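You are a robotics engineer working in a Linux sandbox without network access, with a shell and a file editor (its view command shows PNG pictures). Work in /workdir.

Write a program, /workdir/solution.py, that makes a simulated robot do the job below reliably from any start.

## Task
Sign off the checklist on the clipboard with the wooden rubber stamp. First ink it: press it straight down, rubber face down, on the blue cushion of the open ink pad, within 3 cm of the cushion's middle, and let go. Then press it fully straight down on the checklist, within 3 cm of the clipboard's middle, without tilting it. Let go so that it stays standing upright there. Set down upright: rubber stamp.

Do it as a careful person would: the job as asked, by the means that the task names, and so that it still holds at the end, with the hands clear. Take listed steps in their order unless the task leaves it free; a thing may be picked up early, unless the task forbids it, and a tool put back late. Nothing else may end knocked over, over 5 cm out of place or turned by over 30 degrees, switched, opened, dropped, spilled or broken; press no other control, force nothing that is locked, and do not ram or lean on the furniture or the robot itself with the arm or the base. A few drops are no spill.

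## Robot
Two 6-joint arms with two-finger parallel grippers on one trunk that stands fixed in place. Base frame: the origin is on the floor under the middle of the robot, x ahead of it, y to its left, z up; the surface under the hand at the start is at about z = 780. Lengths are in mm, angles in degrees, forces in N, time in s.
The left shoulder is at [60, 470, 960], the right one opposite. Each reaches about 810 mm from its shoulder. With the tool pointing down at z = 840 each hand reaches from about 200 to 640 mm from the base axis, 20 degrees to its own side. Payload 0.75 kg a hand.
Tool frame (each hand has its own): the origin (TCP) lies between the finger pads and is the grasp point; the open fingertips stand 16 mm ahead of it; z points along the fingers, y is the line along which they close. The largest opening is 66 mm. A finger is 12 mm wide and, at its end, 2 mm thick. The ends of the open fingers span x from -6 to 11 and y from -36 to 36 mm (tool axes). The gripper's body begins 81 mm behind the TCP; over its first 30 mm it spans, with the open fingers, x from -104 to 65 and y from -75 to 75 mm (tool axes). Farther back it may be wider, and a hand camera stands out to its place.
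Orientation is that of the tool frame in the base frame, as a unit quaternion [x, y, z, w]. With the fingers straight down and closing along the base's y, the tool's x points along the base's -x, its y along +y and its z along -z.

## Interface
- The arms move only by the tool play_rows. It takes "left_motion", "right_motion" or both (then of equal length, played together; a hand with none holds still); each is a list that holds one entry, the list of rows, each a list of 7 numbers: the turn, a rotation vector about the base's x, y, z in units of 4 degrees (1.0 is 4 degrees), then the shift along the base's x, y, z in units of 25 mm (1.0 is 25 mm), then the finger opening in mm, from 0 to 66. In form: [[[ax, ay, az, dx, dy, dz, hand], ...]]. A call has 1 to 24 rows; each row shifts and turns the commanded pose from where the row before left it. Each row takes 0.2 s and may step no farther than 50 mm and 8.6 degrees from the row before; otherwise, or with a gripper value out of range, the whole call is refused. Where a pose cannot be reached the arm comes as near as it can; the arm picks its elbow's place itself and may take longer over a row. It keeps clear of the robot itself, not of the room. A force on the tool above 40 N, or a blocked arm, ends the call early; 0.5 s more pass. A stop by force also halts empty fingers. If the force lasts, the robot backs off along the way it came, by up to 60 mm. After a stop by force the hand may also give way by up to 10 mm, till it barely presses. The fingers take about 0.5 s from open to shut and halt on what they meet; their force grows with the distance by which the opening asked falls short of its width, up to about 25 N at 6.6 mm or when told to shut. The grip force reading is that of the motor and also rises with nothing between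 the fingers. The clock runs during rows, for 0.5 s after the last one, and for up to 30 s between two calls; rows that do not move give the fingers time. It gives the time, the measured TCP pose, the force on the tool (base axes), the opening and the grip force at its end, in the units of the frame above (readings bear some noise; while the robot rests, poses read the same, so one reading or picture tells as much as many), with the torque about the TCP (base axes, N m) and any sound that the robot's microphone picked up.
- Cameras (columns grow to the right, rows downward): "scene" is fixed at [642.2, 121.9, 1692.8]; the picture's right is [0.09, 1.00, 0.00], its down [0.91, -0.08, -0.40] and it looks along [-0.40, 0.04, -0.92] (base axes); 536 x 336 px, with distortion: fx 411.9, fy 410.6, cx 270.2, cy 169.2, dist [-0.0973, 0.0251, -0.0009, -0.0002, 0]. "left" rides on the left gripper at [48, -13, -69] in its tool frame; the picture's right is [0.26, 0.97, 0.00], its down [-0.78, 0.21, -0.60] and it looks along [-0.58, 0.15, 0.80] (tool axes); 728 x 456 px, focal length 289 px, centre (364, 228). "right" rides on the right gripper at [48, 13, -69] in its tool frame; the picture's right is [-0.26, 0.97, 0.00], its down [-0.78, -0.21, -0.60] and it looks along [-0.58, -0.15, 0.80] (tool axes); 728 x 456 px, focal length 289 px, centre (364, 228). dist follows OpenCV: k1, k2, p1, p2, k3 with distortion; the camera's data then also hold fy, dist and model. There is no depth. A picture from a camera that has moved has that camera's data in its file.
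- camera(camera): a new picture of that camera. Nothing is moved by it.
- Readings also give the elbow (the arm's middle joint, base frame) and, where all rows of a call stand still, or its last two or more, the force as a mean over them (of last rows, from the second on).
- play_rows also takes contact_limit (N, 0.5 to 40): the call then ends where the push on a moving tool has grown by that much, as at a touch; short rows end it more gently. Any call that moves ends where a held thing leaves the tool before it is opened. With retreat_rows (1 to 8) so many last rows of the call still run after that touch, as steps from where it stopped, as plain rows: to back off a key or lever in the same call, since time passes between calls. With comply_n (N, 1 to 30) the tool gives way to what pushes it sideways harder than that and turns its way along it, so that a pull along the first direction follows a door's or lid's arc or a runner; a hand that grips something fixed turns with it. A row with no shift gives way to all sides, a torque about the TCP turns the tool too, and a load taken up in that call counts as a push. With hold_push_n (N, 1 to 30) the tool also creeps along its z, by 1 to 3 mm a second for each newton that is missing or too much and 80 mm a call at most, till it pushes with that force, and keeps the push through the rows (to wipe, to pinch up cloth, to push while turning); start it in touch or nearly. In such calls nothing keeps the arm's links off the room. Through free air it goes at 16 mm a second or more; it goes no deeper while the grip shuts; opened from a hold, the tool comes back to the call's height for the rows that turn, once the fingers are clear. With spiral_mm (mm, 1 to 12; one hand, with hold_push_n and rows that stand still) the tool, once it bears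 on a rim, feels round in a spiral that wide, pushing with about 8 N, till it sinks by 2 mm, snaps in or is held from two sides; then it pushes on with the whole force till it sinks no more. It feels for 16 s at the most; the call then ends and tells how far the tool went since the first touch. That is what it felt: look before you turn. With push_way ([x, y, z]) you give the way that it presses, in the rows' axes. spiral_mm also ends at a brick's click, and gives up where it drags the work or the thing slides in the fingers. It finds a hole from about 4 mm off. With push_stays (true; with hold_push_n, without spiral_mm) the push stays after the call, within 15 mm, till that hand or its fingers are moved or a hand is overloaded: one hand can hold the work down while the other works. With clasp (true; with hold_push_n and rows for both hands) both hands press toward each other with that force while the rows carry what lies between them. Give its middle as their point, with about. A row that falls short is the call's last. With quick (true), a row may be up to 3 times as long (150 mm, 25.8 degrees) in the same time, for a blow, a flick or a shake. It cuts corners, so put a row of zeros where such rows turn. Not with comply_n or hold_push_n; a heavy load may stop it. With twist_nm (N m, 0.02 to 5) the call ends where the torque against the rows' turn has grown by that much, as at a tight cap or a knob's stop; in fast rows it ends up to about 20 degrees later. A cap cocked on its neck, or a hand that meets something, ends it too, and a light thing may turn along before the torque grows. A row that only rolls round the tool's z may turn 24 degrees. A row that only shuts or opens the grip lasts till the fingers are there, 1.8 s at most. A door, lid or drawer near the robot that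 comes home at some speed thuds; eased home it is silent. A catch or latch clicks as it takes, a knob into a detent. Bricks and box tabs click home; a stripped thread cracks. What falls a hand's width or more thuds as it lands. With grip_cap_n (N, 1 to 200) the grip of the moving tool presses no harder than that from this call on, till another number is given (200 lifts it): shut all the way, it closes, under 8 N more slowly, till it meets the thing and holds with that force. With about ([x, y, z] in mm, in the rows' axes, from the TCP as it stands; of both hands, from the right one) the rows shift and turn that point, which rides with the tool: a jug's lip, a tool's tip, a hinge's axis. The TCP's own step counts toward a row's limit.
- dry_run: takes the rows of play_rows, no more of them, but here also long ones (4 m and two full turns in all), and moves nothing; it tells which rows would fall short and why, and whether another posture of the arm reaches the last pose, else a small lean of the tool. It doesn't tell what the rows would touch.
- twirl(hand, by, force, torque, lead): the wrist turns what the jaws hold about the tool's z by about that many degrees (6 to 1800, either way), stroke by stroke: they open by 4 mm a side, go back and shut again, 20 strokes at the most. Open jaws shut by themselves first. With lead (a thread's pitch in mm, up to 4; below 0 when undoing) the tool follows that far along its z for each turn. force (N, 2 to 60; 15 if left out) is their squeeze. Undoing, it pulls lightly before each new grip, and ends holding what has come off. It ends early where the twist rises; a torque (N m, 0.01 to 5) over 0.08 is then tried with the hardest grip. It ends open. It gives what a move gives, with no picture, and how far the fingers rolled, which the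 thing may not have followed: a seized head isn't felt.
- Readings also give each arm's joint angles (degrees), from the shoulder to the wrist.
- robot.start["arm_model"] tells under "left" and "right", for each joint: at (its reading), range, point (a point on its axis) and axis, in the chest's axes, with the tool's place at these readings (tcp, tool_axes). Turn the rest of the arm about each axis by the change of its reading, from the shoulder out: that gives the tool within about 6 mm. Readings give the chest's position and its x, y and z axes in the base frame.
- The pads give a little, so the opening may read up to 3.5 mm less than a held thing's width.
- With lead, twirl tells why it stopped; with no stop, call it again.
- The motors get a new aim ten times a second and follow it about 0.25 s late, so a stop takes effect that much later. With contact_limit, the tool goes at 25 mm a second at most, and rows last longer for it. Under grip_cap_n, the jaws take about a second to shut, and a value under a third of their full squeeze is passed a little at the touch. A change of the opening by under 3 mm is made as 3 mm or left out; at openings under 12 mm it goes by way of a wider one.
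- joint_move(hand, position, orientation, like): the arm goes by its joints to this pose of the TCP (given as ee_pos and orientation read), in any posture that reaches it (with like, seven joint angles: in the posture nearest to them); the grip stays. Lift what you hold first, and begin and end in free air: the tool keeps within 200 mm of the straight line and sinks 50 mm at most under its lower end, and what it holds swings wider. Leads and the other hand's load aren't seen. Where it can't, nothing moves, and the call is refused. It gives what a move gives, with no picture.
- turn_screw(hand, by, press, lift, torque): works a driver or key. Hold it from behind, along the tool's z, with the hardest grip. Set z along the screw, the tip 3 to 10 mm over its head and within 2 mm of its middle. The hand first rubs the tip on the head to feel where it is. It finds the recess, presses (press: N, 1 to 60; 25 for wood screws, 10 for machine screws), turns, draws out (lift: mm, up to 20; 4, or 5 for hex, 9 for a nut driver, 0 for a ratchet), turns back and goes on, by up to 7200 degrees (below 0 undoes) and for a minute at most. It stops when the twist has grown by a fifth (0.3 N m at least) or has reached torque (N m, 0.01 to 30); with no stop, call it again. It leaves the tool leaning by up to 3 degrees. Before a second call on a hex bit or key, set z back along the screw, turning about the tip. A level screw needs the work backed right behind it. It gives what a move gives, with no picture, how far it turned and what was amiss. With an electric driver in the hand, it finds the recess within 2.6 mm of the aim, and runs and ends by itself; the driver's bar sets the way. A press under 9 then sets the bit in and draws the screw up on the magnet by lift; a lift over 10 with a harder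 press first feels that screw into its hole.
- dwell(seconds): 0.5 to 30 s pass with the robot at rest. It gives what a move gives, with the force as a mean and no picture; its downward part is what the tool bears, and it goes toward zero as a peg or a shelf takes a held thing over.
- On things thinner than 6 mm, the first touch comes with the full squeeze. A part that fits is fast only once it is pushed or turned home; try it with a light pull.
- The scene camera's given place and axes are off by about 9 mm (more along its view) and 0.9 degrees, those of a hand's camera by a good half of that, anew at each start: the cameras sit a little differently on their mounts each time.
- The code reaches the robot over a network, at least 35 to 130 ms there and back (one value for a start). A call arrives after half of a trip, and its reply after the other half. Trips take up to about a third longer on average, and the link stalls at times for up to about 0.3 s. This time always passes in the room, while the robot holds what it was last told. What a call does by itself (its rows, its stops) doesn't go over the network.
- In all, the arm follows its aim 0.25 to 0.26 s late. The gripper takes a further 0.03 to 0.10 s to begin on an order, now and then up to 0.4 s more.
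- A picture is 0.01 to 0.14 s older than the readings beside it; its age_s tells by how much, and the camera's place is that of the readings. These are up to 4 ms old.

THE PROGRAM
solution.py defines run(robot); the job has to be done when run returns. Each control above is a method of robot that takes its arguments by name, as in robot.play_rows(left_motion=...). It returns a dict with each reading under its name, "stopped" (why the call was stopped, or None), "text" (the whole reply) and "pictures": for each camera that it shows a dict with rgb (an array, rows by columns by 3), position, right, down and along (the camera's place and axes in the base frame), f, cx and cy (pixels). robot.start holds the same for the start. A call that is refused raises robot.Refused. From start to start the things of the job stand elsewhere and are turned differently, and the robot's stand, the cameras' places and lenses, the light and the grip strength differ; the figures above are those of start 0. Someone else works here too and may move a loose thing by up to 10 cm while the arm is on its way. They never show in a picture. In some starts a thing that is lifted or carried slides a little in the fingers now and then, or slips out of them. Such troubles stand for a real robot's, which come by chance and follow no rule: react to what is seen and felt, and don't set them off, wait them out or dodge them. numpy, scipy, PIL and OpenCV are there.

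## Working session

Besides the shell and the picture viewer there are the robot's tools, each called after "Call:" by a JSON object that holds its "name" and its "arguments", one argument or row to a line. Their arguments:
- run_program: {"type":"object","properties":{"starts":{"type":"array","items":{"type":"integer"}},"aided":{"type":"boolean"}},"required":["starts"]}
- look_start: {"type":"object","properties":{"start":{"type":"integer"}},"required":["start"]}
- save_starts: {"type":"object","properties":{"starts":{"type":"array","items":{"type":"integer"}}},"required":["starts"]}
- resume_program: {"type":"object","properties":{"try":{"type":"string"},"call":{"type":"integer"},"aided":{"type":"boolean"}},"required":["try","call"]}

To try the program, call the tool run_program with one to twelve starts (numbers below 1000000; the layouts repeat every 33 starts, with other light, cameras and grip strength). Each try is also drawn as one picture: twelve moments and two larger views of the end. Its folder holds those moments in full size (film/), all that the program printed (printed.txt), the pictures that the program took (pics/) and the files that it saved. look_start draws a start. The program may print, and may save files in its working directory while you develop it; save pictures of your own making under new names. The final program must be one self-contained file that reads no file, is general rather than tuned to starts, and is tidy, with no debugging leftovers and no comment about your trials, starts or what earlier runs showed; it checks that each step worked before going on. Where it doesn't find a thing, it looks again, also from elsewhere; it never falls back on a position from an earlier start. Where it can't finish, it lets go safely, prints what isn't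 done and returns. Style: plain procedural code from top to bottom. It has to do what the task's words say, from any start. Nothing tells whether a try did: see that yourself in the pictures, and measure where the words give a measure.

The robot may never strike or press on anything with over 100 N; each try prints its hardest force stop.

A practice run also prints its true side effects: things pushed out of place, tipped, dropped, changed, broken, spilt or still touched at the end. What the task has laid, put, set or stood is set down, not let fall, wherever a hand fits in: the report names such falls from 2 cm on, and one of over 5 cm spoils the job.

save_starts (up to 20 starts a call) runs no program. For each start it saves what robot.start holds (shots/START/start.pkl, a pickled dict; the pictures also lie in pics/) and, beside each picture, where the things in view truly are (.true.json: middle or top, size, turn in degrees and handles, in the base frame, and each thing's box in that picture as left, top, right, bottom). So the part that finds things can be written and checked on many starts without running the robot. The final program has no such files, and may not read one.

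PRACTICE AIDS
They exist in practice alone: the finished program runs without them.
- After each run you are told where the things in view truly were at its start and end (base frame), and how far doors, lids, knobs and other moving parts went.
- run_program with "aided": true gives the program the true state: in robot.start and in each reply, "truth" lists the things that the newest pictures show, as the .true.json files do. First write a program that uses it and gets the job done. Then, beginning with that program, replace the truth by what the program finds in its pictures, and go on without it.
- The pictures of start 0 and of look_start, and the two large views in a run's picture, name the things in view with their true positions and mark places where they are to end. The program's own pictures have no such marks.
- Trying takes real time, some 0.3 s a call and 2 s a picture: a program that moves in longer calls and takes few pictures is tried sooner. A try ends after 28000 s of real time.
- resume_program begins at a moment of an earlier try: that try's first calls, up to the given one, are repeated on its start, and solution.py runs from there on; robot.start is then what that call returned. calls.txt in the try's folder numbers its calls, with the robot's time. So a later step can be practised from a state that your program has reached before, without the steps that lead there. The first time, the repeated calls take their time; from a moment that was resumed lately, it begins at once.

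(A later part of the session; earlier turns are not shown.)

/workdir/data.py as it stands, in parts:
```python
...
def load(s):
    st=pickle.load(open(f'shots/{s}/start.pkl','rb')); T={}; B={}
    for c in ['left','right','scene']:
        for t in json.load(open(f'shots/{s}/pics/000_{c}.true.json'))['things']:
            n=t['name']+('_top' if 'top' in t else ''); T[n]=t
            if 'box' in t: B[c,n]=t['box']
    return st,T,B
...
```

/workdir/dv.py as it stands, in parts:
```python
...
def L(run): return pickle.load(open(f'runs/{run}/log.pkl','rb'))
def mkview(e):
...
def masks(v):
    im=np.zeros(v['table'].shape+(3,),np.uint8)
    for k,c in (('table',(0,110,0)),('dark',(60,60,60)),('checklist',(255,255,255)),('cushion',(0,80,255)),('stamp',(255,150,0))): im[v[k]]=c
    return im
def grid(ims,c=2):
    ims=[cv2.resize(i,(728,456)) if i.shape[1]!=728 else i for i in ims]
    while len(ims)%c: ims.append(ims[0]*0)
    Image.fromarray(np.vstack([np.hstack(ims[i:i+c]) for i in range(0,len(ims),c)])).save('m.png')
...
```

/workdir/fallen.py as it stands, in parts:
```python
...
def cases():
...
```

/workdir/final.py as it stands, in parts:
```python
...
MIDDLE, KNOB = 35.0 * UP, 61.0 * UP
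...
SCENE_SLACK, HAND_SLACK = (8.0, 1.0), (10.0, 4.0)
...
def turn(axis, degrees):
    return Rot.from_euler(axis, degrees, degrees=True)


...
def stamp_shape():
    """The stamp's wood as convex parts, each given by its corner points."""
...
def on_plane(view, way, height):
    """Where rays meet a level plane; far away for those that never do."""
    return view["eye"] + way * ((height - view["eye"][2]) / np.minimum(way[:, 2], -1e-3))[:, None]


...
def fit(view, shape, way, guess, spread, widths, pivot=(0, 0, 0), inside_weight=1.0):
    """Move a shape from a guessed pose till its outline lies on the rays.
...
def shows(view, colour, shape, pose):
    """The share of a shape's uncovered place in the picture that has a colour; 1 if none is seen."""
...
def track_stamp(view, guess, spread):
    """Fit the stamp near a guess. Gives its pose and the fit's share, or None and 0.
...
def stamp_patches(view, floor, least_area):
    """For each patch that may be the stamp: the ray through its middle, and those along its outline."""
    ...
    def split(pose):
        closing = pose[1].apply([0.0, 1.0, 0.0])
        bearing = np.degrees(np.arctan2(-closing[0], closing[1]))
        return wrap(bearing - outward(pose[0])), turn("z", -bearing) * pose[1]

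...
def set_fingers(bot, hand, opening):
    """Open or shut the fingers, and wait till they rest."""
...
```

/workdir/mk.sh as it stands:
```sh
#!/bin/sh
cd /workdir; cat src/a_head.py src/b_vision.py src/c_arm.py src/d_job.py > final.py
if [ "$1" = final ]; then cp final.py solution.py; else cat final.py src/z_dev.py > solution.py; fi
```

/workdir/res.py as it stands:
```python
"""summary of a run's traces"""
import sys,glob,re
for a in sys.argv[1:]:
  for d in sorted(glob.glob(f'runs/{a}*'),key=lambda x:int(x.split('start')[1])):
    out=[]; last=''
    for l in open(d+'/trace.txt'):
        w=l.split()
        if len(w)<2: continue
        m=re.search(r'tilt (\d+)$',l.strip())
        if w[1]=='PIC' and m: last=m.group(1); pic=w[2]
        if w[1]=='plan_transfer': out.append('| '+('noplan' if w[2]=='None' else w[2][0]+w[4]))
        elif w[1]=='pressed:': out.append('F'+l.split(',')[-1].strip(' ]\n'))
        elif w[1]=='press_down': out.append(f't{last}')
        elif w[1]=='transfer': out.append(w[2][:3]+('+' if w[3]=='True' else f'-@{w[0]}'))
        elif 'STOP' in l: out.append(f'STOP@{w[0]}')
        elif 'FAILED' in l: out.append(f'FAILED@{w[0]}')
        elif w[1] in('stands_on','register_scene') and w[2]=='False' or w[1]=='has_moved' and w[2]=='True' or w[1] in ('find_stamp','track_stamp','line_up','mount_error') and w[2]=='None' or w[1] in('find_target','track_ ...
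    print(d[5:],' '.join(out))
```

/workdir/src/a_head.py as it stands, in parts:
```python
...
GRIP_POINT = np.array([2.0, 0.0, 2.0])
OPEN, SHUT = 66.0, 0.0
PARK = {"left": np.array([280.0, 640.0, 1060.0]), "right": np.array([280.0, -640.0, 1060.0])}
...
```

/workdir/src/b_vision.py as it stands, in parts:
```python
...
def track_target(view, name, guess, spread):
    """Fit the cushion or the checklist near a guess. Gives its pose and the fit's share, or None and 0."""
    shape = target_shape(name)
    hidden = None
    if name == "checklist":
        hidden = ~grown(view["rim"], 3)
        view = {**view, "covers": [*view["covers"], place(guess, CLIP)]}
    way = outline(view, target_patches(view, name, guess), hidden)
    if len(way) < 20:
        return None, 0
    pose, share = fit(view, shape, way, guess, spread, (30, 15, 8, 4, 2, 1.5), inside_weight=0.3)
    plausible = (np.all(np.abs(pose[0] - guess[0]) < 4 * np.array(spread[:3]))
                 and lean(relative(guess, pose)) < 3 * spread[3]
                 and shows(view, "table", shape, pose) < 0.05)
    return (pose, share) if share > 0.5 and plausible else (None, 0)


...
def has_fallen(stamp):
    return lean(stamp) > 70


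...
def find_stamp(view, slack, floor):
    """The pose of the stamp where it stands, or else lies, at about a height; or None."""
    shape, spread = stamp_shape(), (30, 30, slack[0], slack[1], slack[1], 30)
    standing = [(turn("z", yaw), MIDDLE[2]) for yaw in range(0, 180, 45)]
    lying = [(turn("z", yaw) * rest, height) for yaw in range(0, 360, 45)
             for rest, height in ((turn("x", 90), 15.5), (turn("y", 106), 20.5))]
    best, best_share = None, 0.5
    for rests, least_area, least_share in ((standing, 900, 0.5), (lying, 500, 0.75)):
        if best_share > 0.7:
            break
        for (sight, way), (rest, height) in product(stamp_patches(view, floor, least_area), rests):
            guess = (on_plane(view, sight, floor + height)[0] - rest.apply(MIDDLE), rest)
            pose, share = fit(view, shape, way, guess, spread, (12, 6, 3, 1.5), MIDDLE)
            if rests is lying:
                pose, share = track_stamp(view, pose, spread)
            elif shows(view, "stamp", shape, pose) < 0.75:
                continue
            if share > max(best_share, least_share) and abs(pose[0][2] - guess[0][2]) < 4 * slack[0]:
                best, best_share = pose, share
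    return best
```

```bash
cd /workdir && awk '/plan_pinch/{f=1} f{print}' runs/024_start3/trace.txt | cut -c1-170 | head -90
```

```text
  98.8 plan_pinch right tilt 16 cost 47 grip [410.0, -351.0, 814.0] held [-0.97, 0.0, -0.26]
 111.2 PIC 21 right true stamp [438.0, -336.0, 796.0] yaw -58.0 tilt 89
 111.2 find_stamp [476.3, -317.1, 798.2] z[-49.6, -28.5] yaw -60
 117.3 PIC 22 right true stamp [438.0, -336.0, 796.0] yaw -58.0 tilt 89
 117.3 track_stamp [473.3, -315.1, 796.3] z[-49.4, -29.0] yaw -60 knob in tool [-1.7, -2.5, 52.7] [-55.7, -0.4] sh 1.00
 120.3 play STOP stopped in row 1 (right hand): the force on the tool passed its limit at 40 N (the readings are from after the stop); the commanded pose is now the measu
 123.4 play STOP stopped in row 2 (right hand): the force on the tool passed its limit at 40 N (the readings are from after the stop); the commanded pose is now the measu
 123.4 move FAILED [417.0, -349.0, 803.0] at [424.2, -347.8, 814.4] op 65.8
 125.4 set_fingers 66.0 -> 65.9 at [424.8, -348.0, 814.5]
 128.2 stand_up done
 135.9 PIC 23 scene true stamp [438.0, -336.0, 796.0] yaw -58.0 tilt 89
 135.9 find_stamp [465.0, -315.9, 794.7] z[-48.4, -30.6] yaw -58
 135.9 find_target checklist [448.7, 115.4, 784.5] z[0.1, -0.2] yaw -75
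 135.9 plan_pinch right tilt 16 cost 48 grip [410.0, -351.0, 803.0] held [-0.97, 0.0, -0.26]
 147.6 PIC 24 right true stamp [438.0, -336.0, 796.0] yaw -58.0 tilt 89
 147.6 find_stamp [475.8, -316.6, 798.0] z[-49.6, -28.6] yaw -60
 153.4 PIC 25 right true stamp [438.0, -336.0, 796.0] yaw -58.0 tilt 89
 153.4 track_stamp [473.5, -315.2, 796.8] z[-49.4, -29.0] yaw -60 knob in tool [0.6, 0.9, 52.8] [-55.7, -1.7] sh 1.00
 156.0 play STOP stopped in row 2 (right hand): the force on the tool passed its limit at 40 N (the readings are from after the stop); the commanded pose is now the measu
 159.2 play STOP stopped in row 2 (right hand): the force on the tool passed its limit at 40 N (the readings are from after the stop); the commanded pose is now the measu
 159.2 move FAILED [418.0, -349.0, 803.0] at [424.5, -349.0, 815.4] op 65.5
 161.2 set_fingers 66.0 -> 65.7 at [424.7, -348.9, 815.7]
 164.0 stand_up done
 171.6 PIC 26 scene true stamp [438.0, -336.0, 796.0] yaw -58.0 tilt 89
 171.6 find_stamp [464.9, -316.9, 792.1] z[-48.8, -30.1] yaw -58
 171.6 find_target checklist [448.7, 115.4, 784.4] z[0.1, -0.2] yaw -75
 171.6 plan_pinch right tilt 16 cost 48 grip [410.0, -352.0, 800.0] held [-0.97, 0.0, -0.26]
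 183.0 PIC 27 right true stamp [438.0, -336.0, 796.0] yaw -58.0 tilt 89
 183.0 find_stamp [475.9, -316.5, 798.2] z[-49.6, -28.6] yaw -60
 188.9 PIC 28 right true stamp [438.0, -336.0, 796.0] yaw -58.0 tilt 89
 188.9 track_stamp [473.7, -315.0, 796.5] z[-49.4, -29.0] yaw -60 knob in tool [-0.3, -1.1, 54.6] [-55.7, -1.1] sh 1.00
 191.5 play STOP stopped in row 1 (right hand): the force on the tool passed its limit at 40 N (the readings are from after the stop); the commanded pose is now the measu
 195.8 PIC 29 right true stamp [438.0, -336.0, 796.0] yaw -58.0 tilt 89
 195.8 track_stamp [471.5, -313.5, 794.9] z[-49.2, -29.4] yaw -59 knob in tool [1.7, -2.1, 6.9] [-55.5, -0.5] sh 1.00
 195.8 register_scene True [6.2, 4.1, 0.0]
 200.9 set_fingers 0.0 -> 30.7 at [416.3, -354.1, 799.4]
 200.9 PIC 30 right true stamp [441.0, -339.0, 796.0] yaw -52.0 tilt 89
 200.9 track_stamp [471.9, -312.7, 795.7] z[-45.5, -34.8] yaw -53 knob in tool [5.6, 0.0, 6.1] [-55.1, 6.8]
 206.7 play STOP stopped in row 18 (right hand): the held thing left the tool; the commanded pose is now the measured one
 206.7 move FAILED [416.0, -354.0, 887.0] at [413.3, -354.4, 878.7] op 8.7
 210.2 set_fingers 66.0 -> 65.9 at [413.3, -354.4, 878.7]
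 212.0 stand_up done
 219.0 PIC 31 scene true stamp [405.0, -343.0, 819.0] yaw -40.0 tilt 0
 219.0 find_stamp [405.2, -340.0, 777.9] z[0.2, 0.2] yaw -40
 219.0 find_target checklist [454.9, 119.5, 784.5] z[0.1, -0.2] yaw -75
 219.0 plan_transfer right tilt 40 cost 85 grip [405.0, -340.0, 844.0] end [447.0, 107.0, 784.0] -60
 224.4 PIC 32 right true stamp [405.0, -343.0, 819.0] yaw -40.0 tilt 0
 224.4 find_stamp [376.2, -406.6, 826.9] z[21.9, 52.9] yaw 158
 226.9 set_fingers 66.0 -> 65.9 at [395.5, -416.1, 894.9]
 228.8 transfer checklist False
 232.2 PIC 33 scene true stamp [405.0, -343.0, 819.0] yaw -40.0 tilt 0
 232.2 find_target checklist [454.9, 119.5, 784.5] z[0.1, -0.2] yaw -75
 232.2 plan_pinch right tilt 15 cost 1 grip [401.0, -346.0, 837.0] held [-0.96, -0.0, -0.28]
 237.1 PIC 34 right true stamp [405.0, -343.0, 819.0] yaw -40.0 tilt 0
 237.1 find_stamp [417.4, -344.4, 777.3] z[-3.3, 1.5] yaw -41
 239.4 set_fingers 66.0 -> 65.9 at [402.3, -350.7, 932.7]
 242.2 stand_up done
 245.2 PIC 35 scene true stamp [405.0, -343.0, 819.0] yaw -40.0 tilt 0
 245.2 find_stamp [405.1, -340.0, 778.0] z[0.2, 0.2] yaw -40
 245.2 find_target checklist [454.9, 119.5, 784.5] z[0.1, -0.2] yaw -75
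 245.2 plan_transfer right tilt 40 cost 87 grip [405.0, -340.0, 844.0] end [447.0, 107.0, 784.0] -90
 251.6 PIC 36 right true stamp [405.0, -343.0, 819.0] yaw -40.0 tilt 0
 251.6 find_stamp [403.0, -350.5, 766.2] z[-0.5, 2.0] yaw 135
 253.5 PIC 37 right true stamp [405.0, -343.0, 819.0] yaw -40.0 tilt 0
 253.5 track_stamp [401.2, -349.5, 769.1] z[0.2, 2.8] yaw -42 knob in tool [-7.2, 1.7, 46.0] [-38.7, -1.4] sh 0.88
 255.1 PIC 38 right true stamp [405.0, -343.0, 819.0] yaw -40.0 tilt 0
 255.1 track_stamp [400.1, -346.7, 770.7] z[0.1, 2.9] yaw -41 knob in tool [-2.4, 1.7, 2.4] [-39.0, -1.0] sh 0.96
 260.9 PIC 39 right true stamp [405.0, -343.0, 819.0] yaw -40.0 tilt 0
 260.9 track_stamp [399.9, -347.0, 771.2] z[0.1, 3.1] yaw -41 knob in tool [-0.8, 1.0, 1.4] [-39.0, -1.4] sh 0.98
 261.9 PIC 40 right true stamp [405.0, -343.0, 819.0] yaw -40.0 tilt 0
 261.9 track_stamp [400.2, -346.9, 770.9] z[0.1, 3.1] yaw -41 knob in tool [-0.8, 0.8, 2.4] [-39.0, -1.5] sh 0.93
 262.9 PIC 41 right true stamp [405.0, -343.0, 819.0] yaw -40.0 tilt 0
 262.9 track_stamp [400.2, -346.9, 770.9] z[0.2, 3.3] yaw -41 knob in tool [-0.2, -0.4, 2.7] [-39.2, -1.3] sh 0.97
 262.9 register_scene True [-4.7, -3.4, -0.0]
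 265.5 set_fingers 0.0 -> 28.3 at [397.6, -344.1, 835.9]
 265.5 PIC 42 right true stamp [405.0, -343.0, 820.0] yaw -40.0 tilt 1
 265.5 track_stamp [399.6, -347.3, 771.9] z[-0.2, 2.9] yaw -41 knob in tool [0.3, -0.4, 2.5] [-39.2, -0.4]
 274.9 PIC 43 right true stamp [450.0, 96.0, 849.0] yaw -89.0 tilt 2
 274.9 track_stamp [446.0, 106.9, 814.0] z[-2.9, -1.5] yaw -89 knob in tool [3.1, -0.4, 3.4] [-34.6, -0.1]
 274.9 square_up [1.8, -0.9, -0.5]
 274.9 track_target checklist [-2.2, 5.1, 6.4] share 0.96
 276.1 PIC 44 right true stamp [444.0, 95.0, 836.0] yaw -90.0 tilt 0
 276.1 track_stamp [438.3, 106.8, 801.1] z[-1.4, -1.9] yaw -90 knob in tool [3.1, -0.3, 3.5] [-34.7, -0.1]
 276.1 line_up 17.17465805980031
 276.1 PIC 45 scene true stamp [444.0, 95.0, 836.0] yaw -90.0 tilt 0
 276.1 has_moved False
 286.8 pressed: force [4.6, 10.8, 16.4]
 286.8 PIC 46 right true stamp [445.0, 98.0, 823.0] yaw -90.0 tilt 0
 286.8 track_stamp [438.7, 110.2, 787.3] z[-1.2, -1.8] yaw -90 knob in tool [3.1, -0.3, 3.3] [-35.3, -0.1]
 292.8 press_down (np.float64(17.17465805980031), 12.0) True at [437.1, 110.0, 854.2]
```

```bash
cd /workdir && cat > both.py <<'E'
from fallen import *
from multiprocessing import Pool
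import final
def shares(v,slack,floor=780.):
    shape, spread = stamp_shape(), (30, 30, slack[0], slack[1], slack[1], 30)
    standing = [(turn("z", yaw), MIDDLE[2]) for yaw in range(0, 180, 45)]
    lying = [(turn("z", yaw) * rest, height) for yaw in range(0, 360, 45) for rest, height in ((turn("x", 90), 15.5), (turn("y", 106), 20.5))]
    out=[]
    for rests, least_area in ((standing, 900), (lying, 500)):
        b=0
        if rests is lying and out[0]>0.8: out.append(-1); break
        for (sight, way), (rest, height) in product(stamp_patches(v, floor, least_area), rests):
            guess = (on_plane(v, sight, floor + height)[0] - rest.apply(MIDDLE), rest)
            pose, share = fit(v, shape, way, guess, spread, (12, 6, 3, 1.5), MIDDLE)
            if rests is lying: pose, share = track_stamp(v, pose, spread)
            elif shows(v, "stamp", shape, pose) < 0.75: continue
            if share>b and abs(pose[0][2] - guess[0][2]) < 4 * slack[0]: b=share
        out.append(b)
    return out
def one(c):
    r,i,kind=c; e=L(r)[i]
    return kind,r,i,e['tag'],*np.round(shares(mkview(e),SCENE_SLACK if e['tag']=='scene' else HAND_SLACK),2).tolist()
if __name__=='__main__':
    C=[(x[0][5:],x[1],'up') for x in pickle.load(open('areas.pkl','rb'))]+[('024_start3',32,'up')]
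    C+=[(r,i,'down') for r,i,e,t in cases() if (e['tag']=='scene' or r=='017_start12' or (r.startswith('024') and i in (7,8,18,21)))]
    with Pool() as p: R=p.map(one,C,4)
    for x in R:
        if x[0]=='down' or x[4]<=0.8: print(*x)
E
time python3 both.py; python3 - <<'E'
from dv import *
P=L('024_start3'); e=P[32]; grid([e['pic']['rgb'],masks(mkview(e)),P[22]['pic']['rgb'],P[29]['pic']['rgb']])
print([(i,e['truth']['ink pad_top']['top']) for i,e in enumerate(P) if e['tag']=='scene' and 'ink pad_top' in e['truth']])
E
```

```text
up 013_start101 11 right 0.77 0.0
up 013_start102 12 right 0.6 0.72
up 013_start103 2 right 0.66 0.5
up 013_start104 11 right 0.53 0.0
up 013_start107 2 right 0.75 0.66
up 013_start108 2 left 0.69 0.48
up 013_start108 12 left 0.64 0.5
up 014_start111 12 right 0.64 0.0
up 014_start113 12 right 0.78 0.0
up 014_start115 2 left 0.72 0.72
up 014_start115 12 left 0.76 0.73
up 014_start116 12 left 0.55 0.9
up 014_start118 2 right 0.76 0.0
up 014_start118 12 left 0.8 -1.0
up 014_start120 15 left 0.46 0.0
up 014_start121 12 right 0.6 0.79
up 014_start122 11 left 0.77 0.59
up 015_start125 11 right 0.72 0.0
up 015_start126 13 left 0.62 0.0
up 015_start127 13 left 0.72 0.58
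up 015_start129 12 right 0.33 0.0
up 015_start130 12 left 0.6 0.54
up 015_start131 13 left 0.8 -1.0
up 015_start134 11 right 0.73 0.41
up 015_start137 11 right 0.51 0.0
up 015_start148 2 left 0.63 0.0
up 015_start148 11 left 0.73 0.61
up 024_start3 32 right 0.68 0.89
down 016_start12 7 scene 0.46 0.81
down 016_start13 6 scene 0.24 1.0
down 016_start17 6 scene 0.0 0.58
down 016_start18 6 scene 0.34 0.97
down 016_start23 6 scene 0.29 0.98
down 016_start3 6 scene 0.29 0.97
down 016_start9 6 scene 0.29 1.0
down 017_start12 18 scene 0.67 0.88
down 017_start12 19 right 0.0 1.0
down 017_start12 21 right 0.0 0.81
down 017_start12 23 right 0.42 0.81
down 017_start12 25 right 0.14 0.78
down 017_start12 27 right 0.0 1.0
down 017_start12 29 right 0.33 0.97
down 017_start13 6 scene 0.41 1.0
down 017_start17 8 scene 0 0
down 017_start18 20 scene 0.35 1.0
down 024_start13 6 scene 0.26 1.0
down 024_start13 7 right 0.14 1.0
down 024_start13 8 right 0.0 1.0
down 024_start18 17 scene 0.51 1.0
down 024_start18 18 left 0.29 1.0
down 024_start18 20 scene 0.51 0.96
down 024_start18 21 left 0.21 1.0
down 024_start3 20 scene 0.36 0.96
down 024_start3 21 right 0.26 1.0
down 024_start9 7 scene 0.28 1.0
down 024_start9 8 left 0.08 1.0
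[(0, [456.0, -430.0, 794.0]), (10, [456.0, -430.0, 794.0]), (11, [456.0, -430.0, 794.0]), (19, [456.0, -431.0, 794.0]), (20, [456.0, -431.0, 794.0]), (23, [464.0, -427.0, 794.0]), (26, [475.0, -421.0, 794.0]), (31, [489.0, -417.0, 794.0]), (33, [489.0, -417.0, 794.0]), (35, [489.0, -417.0, 794.0]), (45, [489.0, -417.0, 794.0]), (47, [489.0, -417.0, 794.0])]
real	1m58.326s
user	3m38.217s
sys	0m1.350s
```

View /workdir/m.png

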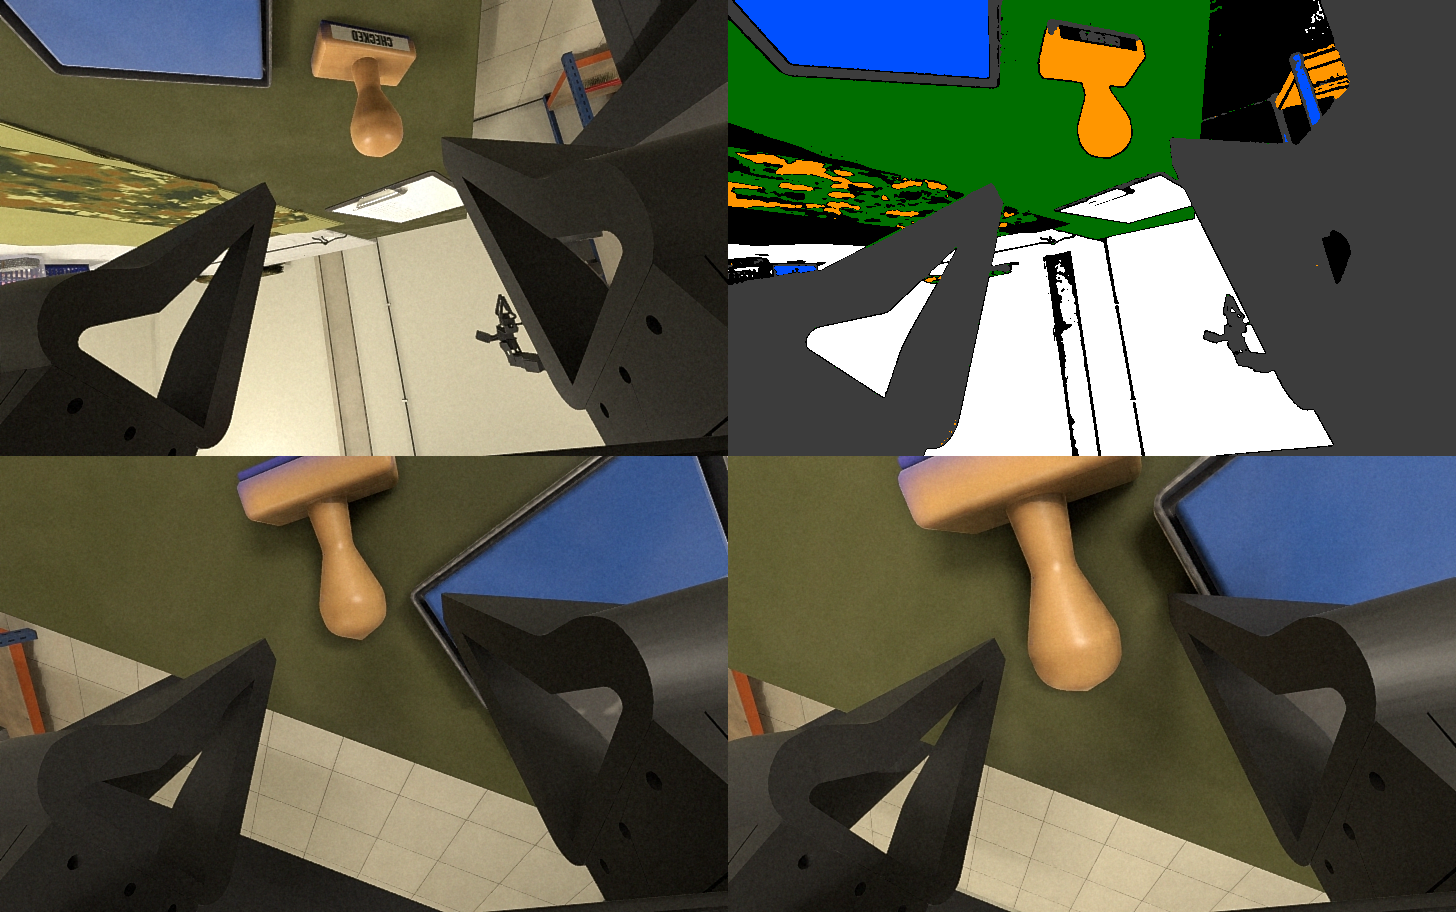

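```bash
cd /workdir && cat > both.py <<'E'
from fallen import *
from multiprocessing import Pool
import final,re
def shares(v,slack,floor=780.):
    shape, spread = stamp_shape(), (30, 30, slack[0], slack[1], slack[1], 30)
    standing = [(turn("z", yaw), MIDDLE[2]) for yaw in range(0, 180, 45)]
    lying = [(turn("z", yaw) * rest, height) for yaw in range(0, 360, 45) for rest, height in ((turn("x", 90), 15.5), (turn("y", 106), 20.5))]
    out=[]; P=None
    for rests, least_area in ((standing, 900), (lying, 500)):
        b=0; b0=0
        if rests is lying and out[0]>0.85: out.append(-1); break
        for (sight, way), (rest, height) in product(stamp_patches(v, floor, least_area), rests):
            guess = (on_plane(v, sight, floor + height)[0] - rest.apply(MIDDLE), rest)
            pose0, share0 = fit(v, shape, way, guess, spread, (12, 6, 3, 1.5), MIDDLE)
            pose, share = track_stamp(v, pose0, spread)
            if rests is standing and shows(v,'stamp',shape,pose0)>0.75 and abs(pose0[0][2] - guess[0][2]) < 4 * slack[0]: b0=max(b0,share0)
            if share>b and abs(pose[0][2] - guess[0][2]) < 4 * slack[0]:
                b=share
                if rests is standing: P=pose
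        out.append(b)
        if rests is standing: old=b0
    return out+[old],P
def floor_at(r,i):
    fl=780.
    for l in open(f'runs/{r}/trace.txt'):
        w=l.split()
        if len(w)>2 and w[1]=='PIC' and int(w[2])==i: break
        if len(w)>3 and w[1]=='transfer' and w[3]=='True': fl={'cushion':794.,'checklist':784.,'table':780.}[w[2]]
    return fl
def one(c):
    r,i,kind,p=c; e=L(r)[i]
    s,P=shares(mkview(e),SCENE_SLACK if e['tag']=='scene' else HAND_SLACK,floor_at(r,i))
    return kind,r,i,e['tag'],*np.round(s,2).tolist(),None if P is None or p is None else (P[0]-p).round(1)
if __name__=='__main__':
    C=[(x[0][5:],x[1],'up',x[4]) for x in pickle.load(open('areas.pkl','rb'))]+[('024_start3',32,'up',None)]
    C+=[(r,i,'down',None) for r,i,e,t in cases() if (e['tag']=='scene' or r=='017_start12' or (r.startswith('024') and i in (7,8,18,21)))]
    with Pool() as p: R=p.map(one,C,4)
    for x in R:
        if x[0]=='down' or x[4]<=0.85 or x[6]<0.7 or (x[7] is not None and np.hypot(*x[7][:2])>2.5 and x[3]=='scene'): print(*x)
    for t in (True,False): print(np.percentile([np.abs(x[7]) for x in R if x[7] is not None and (x[3]=='scene')==t],[50,90,100],axis=0))
E
time python3 both.py
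```

```text
up 013_start102 12 right 0.99 -1.0 0.62 [-2.8 -4.4  0.8]
up 013_start103 2 right 0.82 0.5 0.66 [-3.  -0.7  1.4]
up 013_start104 11 right 0.97 -1.0 0.63 [-1.5 -5.1  0.9]
up 013_start107 12 left 0.85 -1.0 0.87 [-0.2  0.   0.6]
up 013_start108 2 left 0.99 -1.0 0.69 [-2.6 -0.2  0.5]
up 013_start108 12 left 0.78 0.0 0.67 [-2.9  3.4  1. ]
up 013_start109 18 left 0.83 0.55 0.83 [-0.5  1.   1.5]
up 014_start112 11 right 0.85 -1.0 0.81 [-1.1 -2.7  1.4]
up 014_start114 0 scene 0.78 0.83 0.84 [ 0.6 -1.9 -1.9]
up 014_start114 11 scene 0.72 0.78 0.76 [-1.3  0.7 -1. ]
up 014_start114 12 scene 0.71 0.73 0.8 [-0.4 -1.1 -1.6]
up 014_start116 12 left 0.69 0.93 0.55 [0.6 1.8 0.4]
up 014_start118 12 left 0.8 0.65 0.81 [-0.6  0.6  0.4]
up 014_start119 3 right 0.85 1.0 0.9 [-0.1 -0.5  0.5]
up 014_start120 15 left 0.88 -1.0 0.57 [-1.4  6.4  1.1]
up 014_start121 12 right 0.91 -1.0 0.59 [-1.7 -3.9  0.4]
up 014_start122 11 left 0.77 0.76 0.79 [-0.2  1.2  1.8]
up 015_start125 0 scene 0.0 0.0 1.0 None
up 015_start127 13 left 0.69 0.72 0.71 [-0.3 -0.1  0. ]
up 015_start128 12 right 0.78 0.0 0.83 [ 0.6 -2.1  0.6]
up 015_start129 12 right 0.81 0.0 0.73 [-1.  -3.3  0.5]
up 015_start130 0 scene 0.78 0.54 0.82 [ 0.8 -0.5  3.6]
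up 015_start130 12 left 0.75 0.0 0.63 [-1.6  4.1  3.8]
up 015_start134 11 right 0.85 -1.0 0.75 [-0.4 -3.2  1.2]
up 015_start137 11 right 0.92 -1.0 0.56 [-1.5 -6.2  1.7]
up 015_start148 2 left 0.94 -1.0 0.63 [-5.6  0.1  2.5]
down 016_start12 7 scene 0.0 0.81 0.46 None
down 016_start13 6 scene 0.0 1.0 0.24 None
down 016_start17 6 scene 0.0 0.58 0.0 None
down 016_start18 6 scene 0.0 0.97 0.34 None
down 016_start23 6 scene 0.0 0.98 0.29 None
down 016_start3 6 scene 0.0 0.97 0.29 None
down 016_start9 6 scene 0.0 1.0 0.29 None
down 017_start12 18 scene 0.6 0.57 0.6 None
down 017_start12 19 right 0.0 1.0 0.0 None
down 017_start12 21 right 0.0 0.81 0.0 None
down 017_start12 23 right 0.0 0.81 0.0 None
down 017_start12 25 right 0.0 0.78 0.0 None
down 017_start12 27 right 0.0 0.98 0.0 None
down 017_start12 29 right 0.0 0.96 0.0 None
down 017_start13 6 scene 0.0 1.0 0.41 None
down 017_start17 8 scene 0 0 0 None
down 017_start18 20 scene 0.0 1.0 0.35 None
down 024_start13 6 scene 0.0 1.0 0.26 None
down 024_start13 7 right 0.0 1.0 0.14 None
down 024_start13 8 right 0.0 1.0 0.0 None
down 024_start18 17 scene 0.5 1.0 0.49 None
down 024_start18 18 left 0.0 0.99 0.33 None
down 024_start18 20 scene 0.52 0.94 0.51 None
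down 024_start18 21 left 0.0 1.0 0.0 None
down 024_start3 20 scene 0.0 0.92 0.38 None
down 024_start3 21 right 0.0 1.0 0.0 None
down 024_start9 7 scene 0.0 1.0 0.28 None
down 024_start9 8 left 0.0 1.0 0.08 None
[[0.3 0.4 1.2]
 [0.8 1.2 2.3]
 [1.7 1.9 3.6]]
[[1.   0.4  0.8 ]
 [2.81 4.1  1.5 ]
 [5.6  6.4  3.8 ]]
real	2m44.005s
user	5m12.787s
sys	0m1.140s
```

```bash
cd /workdir && cat > sub.py <<'E'
def sub(p, pairs):
    s=open(p).read()
    for a,b in pairs:
        assert s.count(a)==1,(p,a,s.count(a))
        s=s.replace(a,b)
    open(p,'w').write(s)
E
python3 - <<'E'
from sub import sub
sub('src/b_vision.py',[
('''            pose, share = fit(view, shape, way, guess, spread, (12, 6, 3, 1.5), MIDDLE)
            if rests is lying:
                pose, share = track_stamp(view, pose, spread)
            elif shows(view, "stamp", shape, pose) < 0.75:
                continue
''','''            whole, whole_share = fit(view, shape, way, guess, spread, (12, 6, 3, 1.5), MIDDLE)
            pose, share = track_stamp(view, whole, spread)
            if whole_share > share and shows(view, "stamp", shape, whole) > 0.75:
                pose, share = whole, whole_share
'''),('if best_share > 0.7:','if best_share > 0.65:')])
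sub('src/a_head.py',[('OPEN, SHUT = 66.0, 0.0','OPEN, NARROW, SHUT = 66.0, 46.0, 0.0')])
sub('src/d_job.py',[('''        return None
    for back in (45, 0, 0, 0, 0):''','''        return None
    if has_fallen(stamp):  # down at the table, wide fingers might land on its neighbours
        set_fingers(bot, hand, NARROW)
    for back in (45, 0, 0, 0, 0):''')])
E
./mk.sh; (cat final.py; echo; echo "TIP = 35"; cat src/y_slip.py src/z_dev.py) > solution.py; cat evs.py | head -30; cat evalscene.py | head -30
```

```text
"""share of track_stamp over all logged hand pictures, replaying the trace's poses"""
from dv import *
import final,glob,re
def cases(runs):
  for a in runs:
    for run in sorted(glob.glob(f'runs/{a}*')):
        log=L(run[5:]); lines=open(run+'/trace.txt').read().split('\n'); held=None
        for k,l in enumerate(lines):
            w=l.split()
            if len(w)>3 and w[1]=='PIC' and w[3]!='scene' and 'track_stamp' in lines[k+1]:
                e=log[int(w[2])]; n=lines[k+1]; v=mkview(e)
                if 'None' not in n:
                    m=re.search(r'(\[.*?\]) z(\[.*?\]) yaw (\S+)',n); z=eval(m[2])
                    g=(np.array(eval(m[1])),Rot.from_rotvec([-z[1],z[0],0],degrees=True)*turn('z',float(m[3]))); held=relative(v['tool'],g)
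                else: g=compose(v['tool'],held)
                yield f'{run[5:]}:{w[2]}',e,v,g
if __name__=='__main__':
    S=[]; _fit=final.fit
    def fit_(*a,**k):
        r=_fit(*a,**k); last[:]=[r]; return r
    last=[]; final.fit=fit_
    for key,e,v,g in cases(sys.argv[1:]):
        p=track_stamp(v,g,(4,2,6,6,6,6))[0]; S.append(last[0][1])
        if S[-1]<0.55 or degrees_apart(g,last[0][0])>3: print(key,round(S[-1],2),p is None,round(degrees_apart(g,last[0][0]),1),end=' ; ')
    print('\n',len(S),np.percentile(S,[0,1,5,20,50]).round(2))
from dv import *
import final,glob
from data import load
import time
def tp(t,name):
    if name=='stamp': x=t['rubber stamp']; return np.array([*x['centre'][:2],x['foot_top_z'][0]]),turn('z',x['yaw'])
    if name=='cushion': x=t['ink pad_top']; return np.array(x['top']),turn('z',x['yaw'])
    x=t['clipboard']; return np.array([*x['centre'][:2],784.]),turn('z',x['yaw']+90)
def cases(args):
    for a in args:
        if a=='starts':
            for s in range(40): st,T,B=load(s); yield f's{s}',make_view(st['pictures']['scene']),T
        else:
            for run in sorted(glob.glob(f'runs/{a}*')):
                log=L(run[5:]); T={}
                for i,e in enumerate(log):
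                    T.update(e['truth'])
                    if e['tag']=='scene': yield f'{run[5:]}:{i}',mkview(e),dict(T)
if __name__=='__main__':
  for k,v,T in cases(sys.argv[1:]):
    out=k
    F=dict.fromkeys(('stamp','cushion','checklist')); v['eye']=np.array(v['eye']); find_missing(v,F,SCENE_SLACK,tp(T,'stamp')[0][2])
    for n in F:
        t=tp(T,n); p=F[n]
        out+=' | '+('None' if p is None else f"{np.round(p[0]-t[0]).astype(int).tolist()} {wrap(heading(p)-heading(t),360 if n=='checklist' else 180):.0f}"+(' LYING' if lean(p)>20 else ''))
    print(out)
```

Call:
{"name": "run_program", "arguments": {
  "starts": [3,17,0,1,2,5,6,7,8,11],
  "aided": true
}}

```text
start 3: the program ran to its end; ended at 301 s after 245 calls; force stops 0; side effects: none; picture: runs/025_start3/film.png
truly, at the start (base frame, mm): rubber stamp middle [450.0, -118.0, 819.0], turned -90.0 degrees; ink pad top [456.0, -430.0, 794.0], turned 144.0 degrees; clipboard middle [453.0, 116.0, 789.0], turned -165.0 degrees; ink pad middle [435.0, -459.0, 788.0], turned 144.0 degrees
truly, at the end (base frame, mm): rubber stamp middle [446.0, 100.0, 823.0], turned 60.0 degrees; ink pad top [455.0, -432.0, 794.0], turned 146.0 degrees; clipboard middle [453.0, 116.0, 789.0], turned -165.0 degrees; ink pad middle [435.0, -461.0, 788.0], turned 146.0 degrees
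SLIP leg 2 part 0.23 tip 35
Done: the stamp was inked and stands on the checklist.

start 17: the program ran to its end; ended at 194 s after 96 calls; force stops 0; side effects: stamp tipped; stamp was dropped, not set down; stamp was not pressed home; picture: runs/025_start17/film.png
truly, at the start (base frame, mm): rubber stamp middle [350.0, 51.0, 819.0], turned -90.0 degrees; ink pad top [449.0, -3.0, 794.0], turned -170.0 degrees; clipboard middle [363.0, 299.0, 789.0], turned -174.0 degrees; ink pad middle [455.0, -39.0, 788.0], turned -170.0 degrees; looped cloth scrap middle [660.0, 287.0, 785.0]; bundle ticket middle [666.0, 319.0, 780.0], its own corners [[630.0, 335.0, 780.0], [641.0, 290.0, 780.0], [701.0, 304.0, 780.0], [691.0, 349.0, 780.0]], 100% lying open
truly, at the end (base frame, mm): rubber stamp middle [600.0, -23.0, 799.0], turned -116.0 degrees; ink pad top [449.0, -3.0, 794.0], turned -170.0 degrees; clipboard middle [363.0, 299.0, 789.0], turned -174.0 degrees
SLIP leg 1 part 0.78 tip 35
Not done: the stamp is not inked, and the checklist is not stamped.

start 0: the program ran to its end; ended at 151 s after 128 calls; force stops 0; side effects: none; picture: runs/025_start0/film.png
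truly, at the start (base frame, mm): rubber stamp middle [501.0, 71.0, 819.0], turned -90.0 degrees; ink pad top [403.0, -83.0, 794.0], turned 157.0 degrees; clipboard middle [367.0, 343.0, 789.0], turned 3.0 degrees; ink pad middle [389.0, -116.0, 788.0], turned 157.0 degrees
truly, at the end (base frame, mm): rubber stamp middle [365.0, 340.0, 823.0], turned -60.0 degrees; ink pad top [403.0, -83.0, 794.0], turned 157.0 degrees; clipboard middle [367.0, 343.0, 789.0], turned 3.0 degrees
SLIP leg 1 part 0.41 tip 35
Done: the stamp was inked and stands on the checklist.

start 1: the program ran to its end; ended at 258 s after 232 calls; force stops 0; side effects: none; picture: runs/025_start1/film.png
truly, at the start (base frame, mm): rubber stamp middle [362.0, -103.0, 819.0], turned -90.0 degrees; ink pad top [551.0, -341.0, 794.0], turned 145.0 degrees; clipboard middle [472.0, 175.0, 789.0], turned 4.0 degrees; ink pad middle [530.0, -371.0, 788.0], turned 145.0 degrees; shirt back panel middle [740.0, -91.0, 783.0], its own corners [[644.0, 198.0, 783.0], [650.0, -374.0, 782.0], [688.0, -356.0, 784.0], [761.0, 70.0, 785.0]], 57% lying open
truly, at the end (base frame, mm): rubber stamp middle [476.0, 180.0, 823.0], turned -44.0 degrees; ink pad top [551.0, -341.0, 794.0], turned 145.0 degrees; clipboard middle [472.0, 175.0, 789.0], turned 4.0 degrees
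truly, parts that move: iron heat dial turns from 0 (shut) to 240 (open) degrees: 180 at the start, 180 to 180 on the way, 180 at the end; steam button slides from 0 (shut) to 4 (open) mm: -0 at the start, -0 to -0 on the way, -0 at the end
SLIP leg 1 part 0.63 tip 35
Done: the stamp was inked and stands on the checklist.

start 2: the program ran to its end; ended at 271 s after 212 calls; force stops 0; side effects: none; picture: runs/025_start2/film.png
truly, at the start (base frame, mm): rubber stamp middle [490.0, -159.0, 819.0], turned -90.0 degrees; ink pad top [358.0, -370.0, 794.0], turned -69.0 degrees; clipboard middle [426.0, 159.0, 789.0], turned 177.0 degrees; ink pad middle [392.0, -357.0, 788.0], turned -69.0 degrees; shirt back panel middle [690.0, -41.0, 783.0], its own corners [[594.0, 248.0, 783.0], [600.0, -324.0, 782.0], [638.0, -306.0, 784.0], [711.0, 120.0, 785.0]], 57% lying open
truly, at the end (base frame, mm): rubber stamp middle [416.0, 142.0, 823.0], turned 60.0 degrees; ink pad top [358.0, -370.0, 794.0], turned -69.0 degrees; clipboard middle [425.0, 151.0, 789.0], turned 178.0 degrees; ink pad middle [392.0, -357.0, 788.0], turned -69.0 degrees
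SLIP leg 1 part 0.45 tip 35
Done: the stamp was inked and stands on the checklist.

start 5: the program ran to its end; ended at 213 s after 175 calls; force stops 0; side effects: none; picture: runs/025_start5/film.png
truly, at the start (base frame, mm): rubber stamp middle [327.0, -99.0, 819.0], turned -90.0 degrees; ink pad top [319.0, -354.0, 794.0], turned -35.0 degrees; clipboard middle [397.0, 189.0, 789.0], turned -179.0 degrees; ink pad middle [340.0, -324.0, 788.0], turned -35.0 degrees; shirt back panel middle [640.0, -141.0, 783.0], its own corners [[544.0, 148.0, 783.0], [550.0, -425.0, 782.0], [588.0, -406.0, 784.0], [661.0, 20.0, 785.0]], 57% lying open; looped cloth scrap middle [660.0, 287.0, 785.0]; shirt back panel middle [723.0, -132.0, 782.0], its own corners [[534.0, 143.0, 782.0], [548.0, -412.0, 782.0], [896.0, -388.0, 782.0], [826.0, 63.0, 783.0]], 100% lying open; shirt back panel middle [726.0, -123.0, 780.0], its own corners [[529.0, 162.0, 780.0], [554.0, -423.0, 780.0], [904.0, -386.0, 780.0], [876.0, 163.0, 780.0]], 100% lying open; shirt back panel middle [729.0, -139.0, 781.0], its own corners [[542.0, 156.0, 781.0], [551.0, -442.0, 780.0], [904.0, -411.0, 780.0], [881.0, 142.0, 781.0]], 100% lying open
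truly, at the end (base frame, mm): rubber stamp middle [388.0, 179.0, 823.0], turned -46.0 degrees; ink pad top [319.0, -354.0, 794.0], turned -35.0 degrees; clipboard middle [397.0, 189.0, 789.0], turned -179.0 degrees; ink pad middle [339.0, -324.0, 788.0], turned -35.0 degrees
SLIP leg 1 part 0.73 tip 35
Done: the stamp was inked and stands on the checklist.

start 6: the program ran to its end; ended at 212 s after 186 calls; force stops 0; side effects: none; picture: runs/025_start6/film.png
truly, at the start (base frame, mm): rubber stamp middle [436.0, -122.0, 819.0], turned -90.0 degrees; ink pad top [367.0, -327.0, 794.0], turned -101.0 degrees; clipboard middle [399.0, 110.0, 789.0], turned -178.0 degrees; ink pad middle [403.0, -334.0, 788.0], turned -101.0 degrees
truly, at the end (base frame, mm): rubber stamp middle [401.0, 95.0, 823.0], turned 45.0 degrees; ink pad top [367.0, -327.0, 794.0], turned -101.0 degrees; clipboard middle [399.0, 110.0, 789.0], turned -178.0 degrees; ink pad middle [403.0, -334.0, 788.0], turned -101.0 degrees
SLIP leg 1 part 0.39 tip 35
Done: the stamp was inked and stands on the checklist.

start 7: the program ran to its end; ended at 360 s after 317 calls; force stops 0; side effects: none; picture: runs/025_start7/film.png
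truly, at the start (base frame, mm): rubber stamp middle [344.0, -172.0, 819.0], turned -90.0 degrees; ink pad top [468.0, -154.0, 794.0], turned -23.0 degrees; clipboard middle [425.0, 212.0, 789.0], turned -2.0 degrees; ink pad middle [482.0, -121.0, 788.0], turned -23.0 degrees
truly, at the end (base frame, mm): rubber stamp middle [427.0, 212.0, 823.0], turned -30.0 degrees; ink pad top [469.0, -154.0, 794.0], turned -23.0 degrees; clipboard middle [425.0, 212.0, 789.0], turned -2.0 degrees
SLIP leg 1 part 0.64 tip 35
Done: the stamp was inked and stands on the checklist.

start 8: the program ran to its end; ended at 149 s after 131 calls; force stops 0; side effects: none; picture: runs/025_start8/film.png
truly, at the start (base frame, mm): rubber stamp middle [481.0, 11.0, 819.0], turned -90.0 degrees; ink pad top [421.0, -100.0, 794.0], turned 131.0 degrees; clipboard middle [438.0, 432.0, 789.0], turned 65.0 degrees; uncut label strip middle [666.0, -708.0, 750.0], its own corners [[365.0, -635.0, 750.0], [357.0, -693.0, 750.0], [967.0, -781.0, 750.0], [975.0, -723.0, 750.0]], 100% lying open; looped cloth scrap middle [710.0, 337.0, 785.0]; bundle ticket middle [716.0, 369.0, 780.0], its own corners [[680.0, 385.0, 780.0], [691.0, 340.0, 780.0], [751.0, 354.0, 780.0], [741.0, 399.0, 780.0]], 100% lying open
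truly, at the end (base frame, mm): rubber stamp middle [441.0, 434.0, 823.0], turned -61.0 degrees; ink pad top [421.0, -100.0, 794.0], turned 132.0 degrees; clipboard middle [438.0, 432.0, 789.0], turned 65.0 degrees
SLIP leg 2 part 0.61 tip 35
Done: the stamp was inked and stands on the checklist.

start 11: the program ran to its end; ended at 201 s after 166 calls; force stops 0; side effects: none; picture: runs/025_start11/film.png
truly, at the start (base frame, mm): rubber stamp middle [394.0, -29.0, 819.0], turned -90.0 degrees; ink pad top [367.0, -197.0, 794.0], turned -67.0 degrees; clipboard middle [385.0, 281.0, 789.0], turned 170.0 degrees; ink pad middle [400.0, -183.0, 788.0], turned -67.0 degrees; shirt back panel middle [640.0, -41.0, 783.0], its own corners [[544.0, 248.0, 783.0], [550.0, -325.0, 782.0], [588.0, -306.0, 784.0], [661.0, 120.0, 785.0]], 57% lying open
truly, at the end (base frame, mm): rubber stamp middle [384.0, 282.0, 823.0], turned -91.0 degrees; ink pad top [367.0, -197.0, 794.0], turned -67.0 degrees; clipboard middle [385.0, 281.0, 789.0], turned 170.0 degrees
SLIP leg 2 part 0.88 tip 35
Done: the stamp was inked and stands on the checklist.
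```

```bash
cd /workdir && python3 res.py 025; for s in 17 7; do echo == $s; awk '/plan_pinch/{f=1} f{print} /stand_up/{f=0}' runs/025_start$s/trace.txt | cut -c1-150 | grep -v "shows\|mount_err" | head -70; done
```

```text
025_start0 | l40 STOP@34.8 FAILED@34.8 !line_up@34.8 cus-@40.4 | r30 F19.9 t0 cus+ | l30 F18.7 t0 che+
025_start1 | r0 STOP@33.1 FAILED@33.1 !line_up@33.1 FAILED@42.0 cus-@42.0 F17.9 t1 | r0 F18.0 t0 cus+ | noplan | r0 F12.7 t1 tab+ | l25 F17.8 t4 che+
025_start2 | r0 STOP@33.7 FAILED@33.7 !line_up@33.7 cus-@38.0 F19.7 t0 | r0 F23.2 t0 cus+ | r45 !line_up@178.7 F17.6 t0 che-@201.7 | r45 F15.6 t0 che+
025_start3 | r0 F20.4 t0 cus+ | r40 STOP@82.2 FAILED@82.2 !line_up@82.2 che-@87.6 !track_stamp@110.0 STOP@157.2 FAILED@157.2 F13.1 t3 | r40 F15.9 t0 che+
025_start5 | r0 STOP@37.3 FAILED@37.3 !line_up@37.3 cus-@41.5 F14.0 t0 | r0 F23.9 t0 cus+ | r50 F16.8 t0 che+
025_start6 | r0 STOP@34.6 FAILED@34.6 !line_up@34.6 cus-@39.6 F17.2 t0 | r0 F19.3 t1 cus+ | r35 F13.7 t4 che+
025_start7 | r0 !track_stamp@14.7 cus-@18.7 | r0 !track_stamp@29.3 cus-@33.4 | r0 STOP@67.2 FAILED@67.2 !line_up@67.2 FAILED@76.3 cus-@76.3 F15.5 t1 | r10 F13.2 t2 tab+ | r15 F20.6 t0 cus+ | noplan | r10 F13.7 t1 tab+ | l15 F17.9 t0 che+
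025_start8 | r30 F18.4 t1 cus+ | l40 STOP@94.1 FAILED@94.1 !line_up@94.1 che-@99.6 | l0 F19.7 t0 che+
025_start11 | r5 F21.6 t0 cus+ | noplan | r0 STOP@80.0 FAILED@80.0 !line_up@80.0 tab-@85.0 F16.7 t3 | l0 F18.9 t0 che+
025_start17 | r30 STOP@38.1 FAILED@38.1 !line_up@38.1 cus-@43.5 | r40 cus-@74.3 !find_stamp@86.7 | r40 cus-@125.8 !find_stamp@179.4
== 17
  79.5 plan_pinch right tilt 41 cost 67 grip [653.0, -212.0, 801.0] held [0.67, -0.03, -0.74]
  86.7 PIC 9 right true stamp [600.0, -23.0, 799.0] yaw -116.0 tilt 90
  86.7 find_stamp None
  91.4 set_fingers 66.0 -> 65.9 at [629.5, -288.4, 852.7]
  94.4 stand_up done
 131.1 plan_pinch right tilt 40 cost 33 grip [627.0, -207.0, 816.0] held [0.74, 0.0, -0.67]
 137.7 PIC 13 right true stamp [600.0, -23.0, 799.0] yaw -116.0 tilt 90
 137.7 find_stamp [573.5, -82.6, 812.8] z[36.8, 40.9] yaw -133
 142.9 set_fingers 66.0 -> 65.9 at [601.5, -281.5, 869.0]
 145.9 stand_up done
 150.8 plan_pinch right tilt 40 cost 112 grip [610.0, -42.0, 804.0] held [-0.56, 0.0, 0.83]
 157.8 PIC 15 right true stamp [600.0, -23.0, 799.0] yaw -116.0 tilt 90
 157.8 find_stamp [550.1, -31.3, 813.1] z[56.3, -6.4] yaw 175
 163.0 set_fingers 66.0 -> 65.9 at [557.9, -98.9, 857.6]
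 166.3 stand_up done
 172.3 plan_pinch right tilt 42 cost 137 grip [606.0, -40.0, 812.0] held [-0.67, -0.04, 0.74]
 179.4 PIC 17 right true stamp [600.0, -23.0, 799.0] yaw -116.0 tilt 90
 179.4 find_stamp None
 184.4 set_fingers 66.0 -> 65.9 at [524.9, -41.8, 863.1]
 187.8 stand_up done
== 7
  79.9 plan_pinch right tilt 10 cost 8 grip [431.0, -145.0, 807.0] held [-0.98, -0.0, -0.18]
  89.2 PIC 14 right true stamp [408.0, -149.0, 805.0] yaw -54.0 tilt 73
  89.2 find_stamp [377.5, -184.2, 810.9] z[46.1, 34.1] yaw 126
  96.1 set_fingers 46.0 -> 46.6 at [421.1, -149.7, 900.1]
  98.0 PIC 15 right true stamp [408.0, -149.0, 805.0] yaw -54.0 tilt 73
  98.0 track_stamp [378.9, -180.9, 807.5] z[46.2, 33.7] yaw 126 knob in tool [-3.8, 2.1, 53.2] [-55.7, 2.3] sh 0.86
 108.0 PIC 16 right true stamp [408.0, -149.0, 805.0] yaw -54.0 tilt 73
 108.0 track_stamp [380.1, -178.0, 801.1] z[45.4, 33.7] yaw 127 knob in tool [0.1, 1.8, 6.9] [-53.9, 3.2] sh 1.00
 108.0 register_scene True [0.1, 4.9, 0.0]
 111.8 set_fingers 0.0 -> 30.7 at [431.8, -142.5, 820.2]
 111.8 PIC 17 right true stamp [410.0, -149.0, 805.0] yaw -56.0 tilt 72
 111.8 track_stamp [382.3, -177.8, 797.1] z[45.1, 32.3] yaw 125 knob in tool [0.2, -0.1, 7.9] [-52.0, 2.4]
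 118.0 free_spot [ 400. -285.  780.]
 118.0 PIC 18 right true stamp [416.0, -145.0, 866.0] yaw -55.0 tilt 42
 118.0 track_stamp [398.3, -168.4, 838.9] z[31.3, 24.4] yaw 125 knob in tool [0.9, -0.1, 7.3] [-32.1, 3.3]
 123.5 PIC 19 right true stamp [404.0, -292.0, 861.0] yaw -17.0 tilt 2
 123.5 track_stamp [399.5, -286.8, 820.6] z[-0.2, -0.5] yaw 165 knob in tool [0.9, -0.1, 6.9] [-32.3, 3.4]
 125.7 PIC 20 right true stamp [403.0, -292.0, 839.0] yaw -18.0 tilt 2
 125.7 track_stamp [398.5, -287.1, 799.3] z[-0.2, 0.1] yaw 165 knob in tool [0.9, -0.0, 7.0] [-32.2, 3.4]
 125.7 line_up 19.261796695226735
 133.0 pressed: force [-0.5, -3.7, 15.5]
 133.0 PIC 21 right true stamp [405.0, -292.0, 819.0] yaw -18.0 tilt 1
 133.0 track_stamp [399.3, -285.5, 779.9] z[1.4, 0.0] yaw 165 knob in tool [0.9, 0.1, 6.4] [-33.1, 1.7]
 135.0 press_down (np.float64(19.430459773430698), 6.0) True at [400.9, -288.0, 846.3]
 137.3 set_fingers 66.0 -> 65.9 at [400.4, -288.5, 845.6]
 140.1 stand_up done
```

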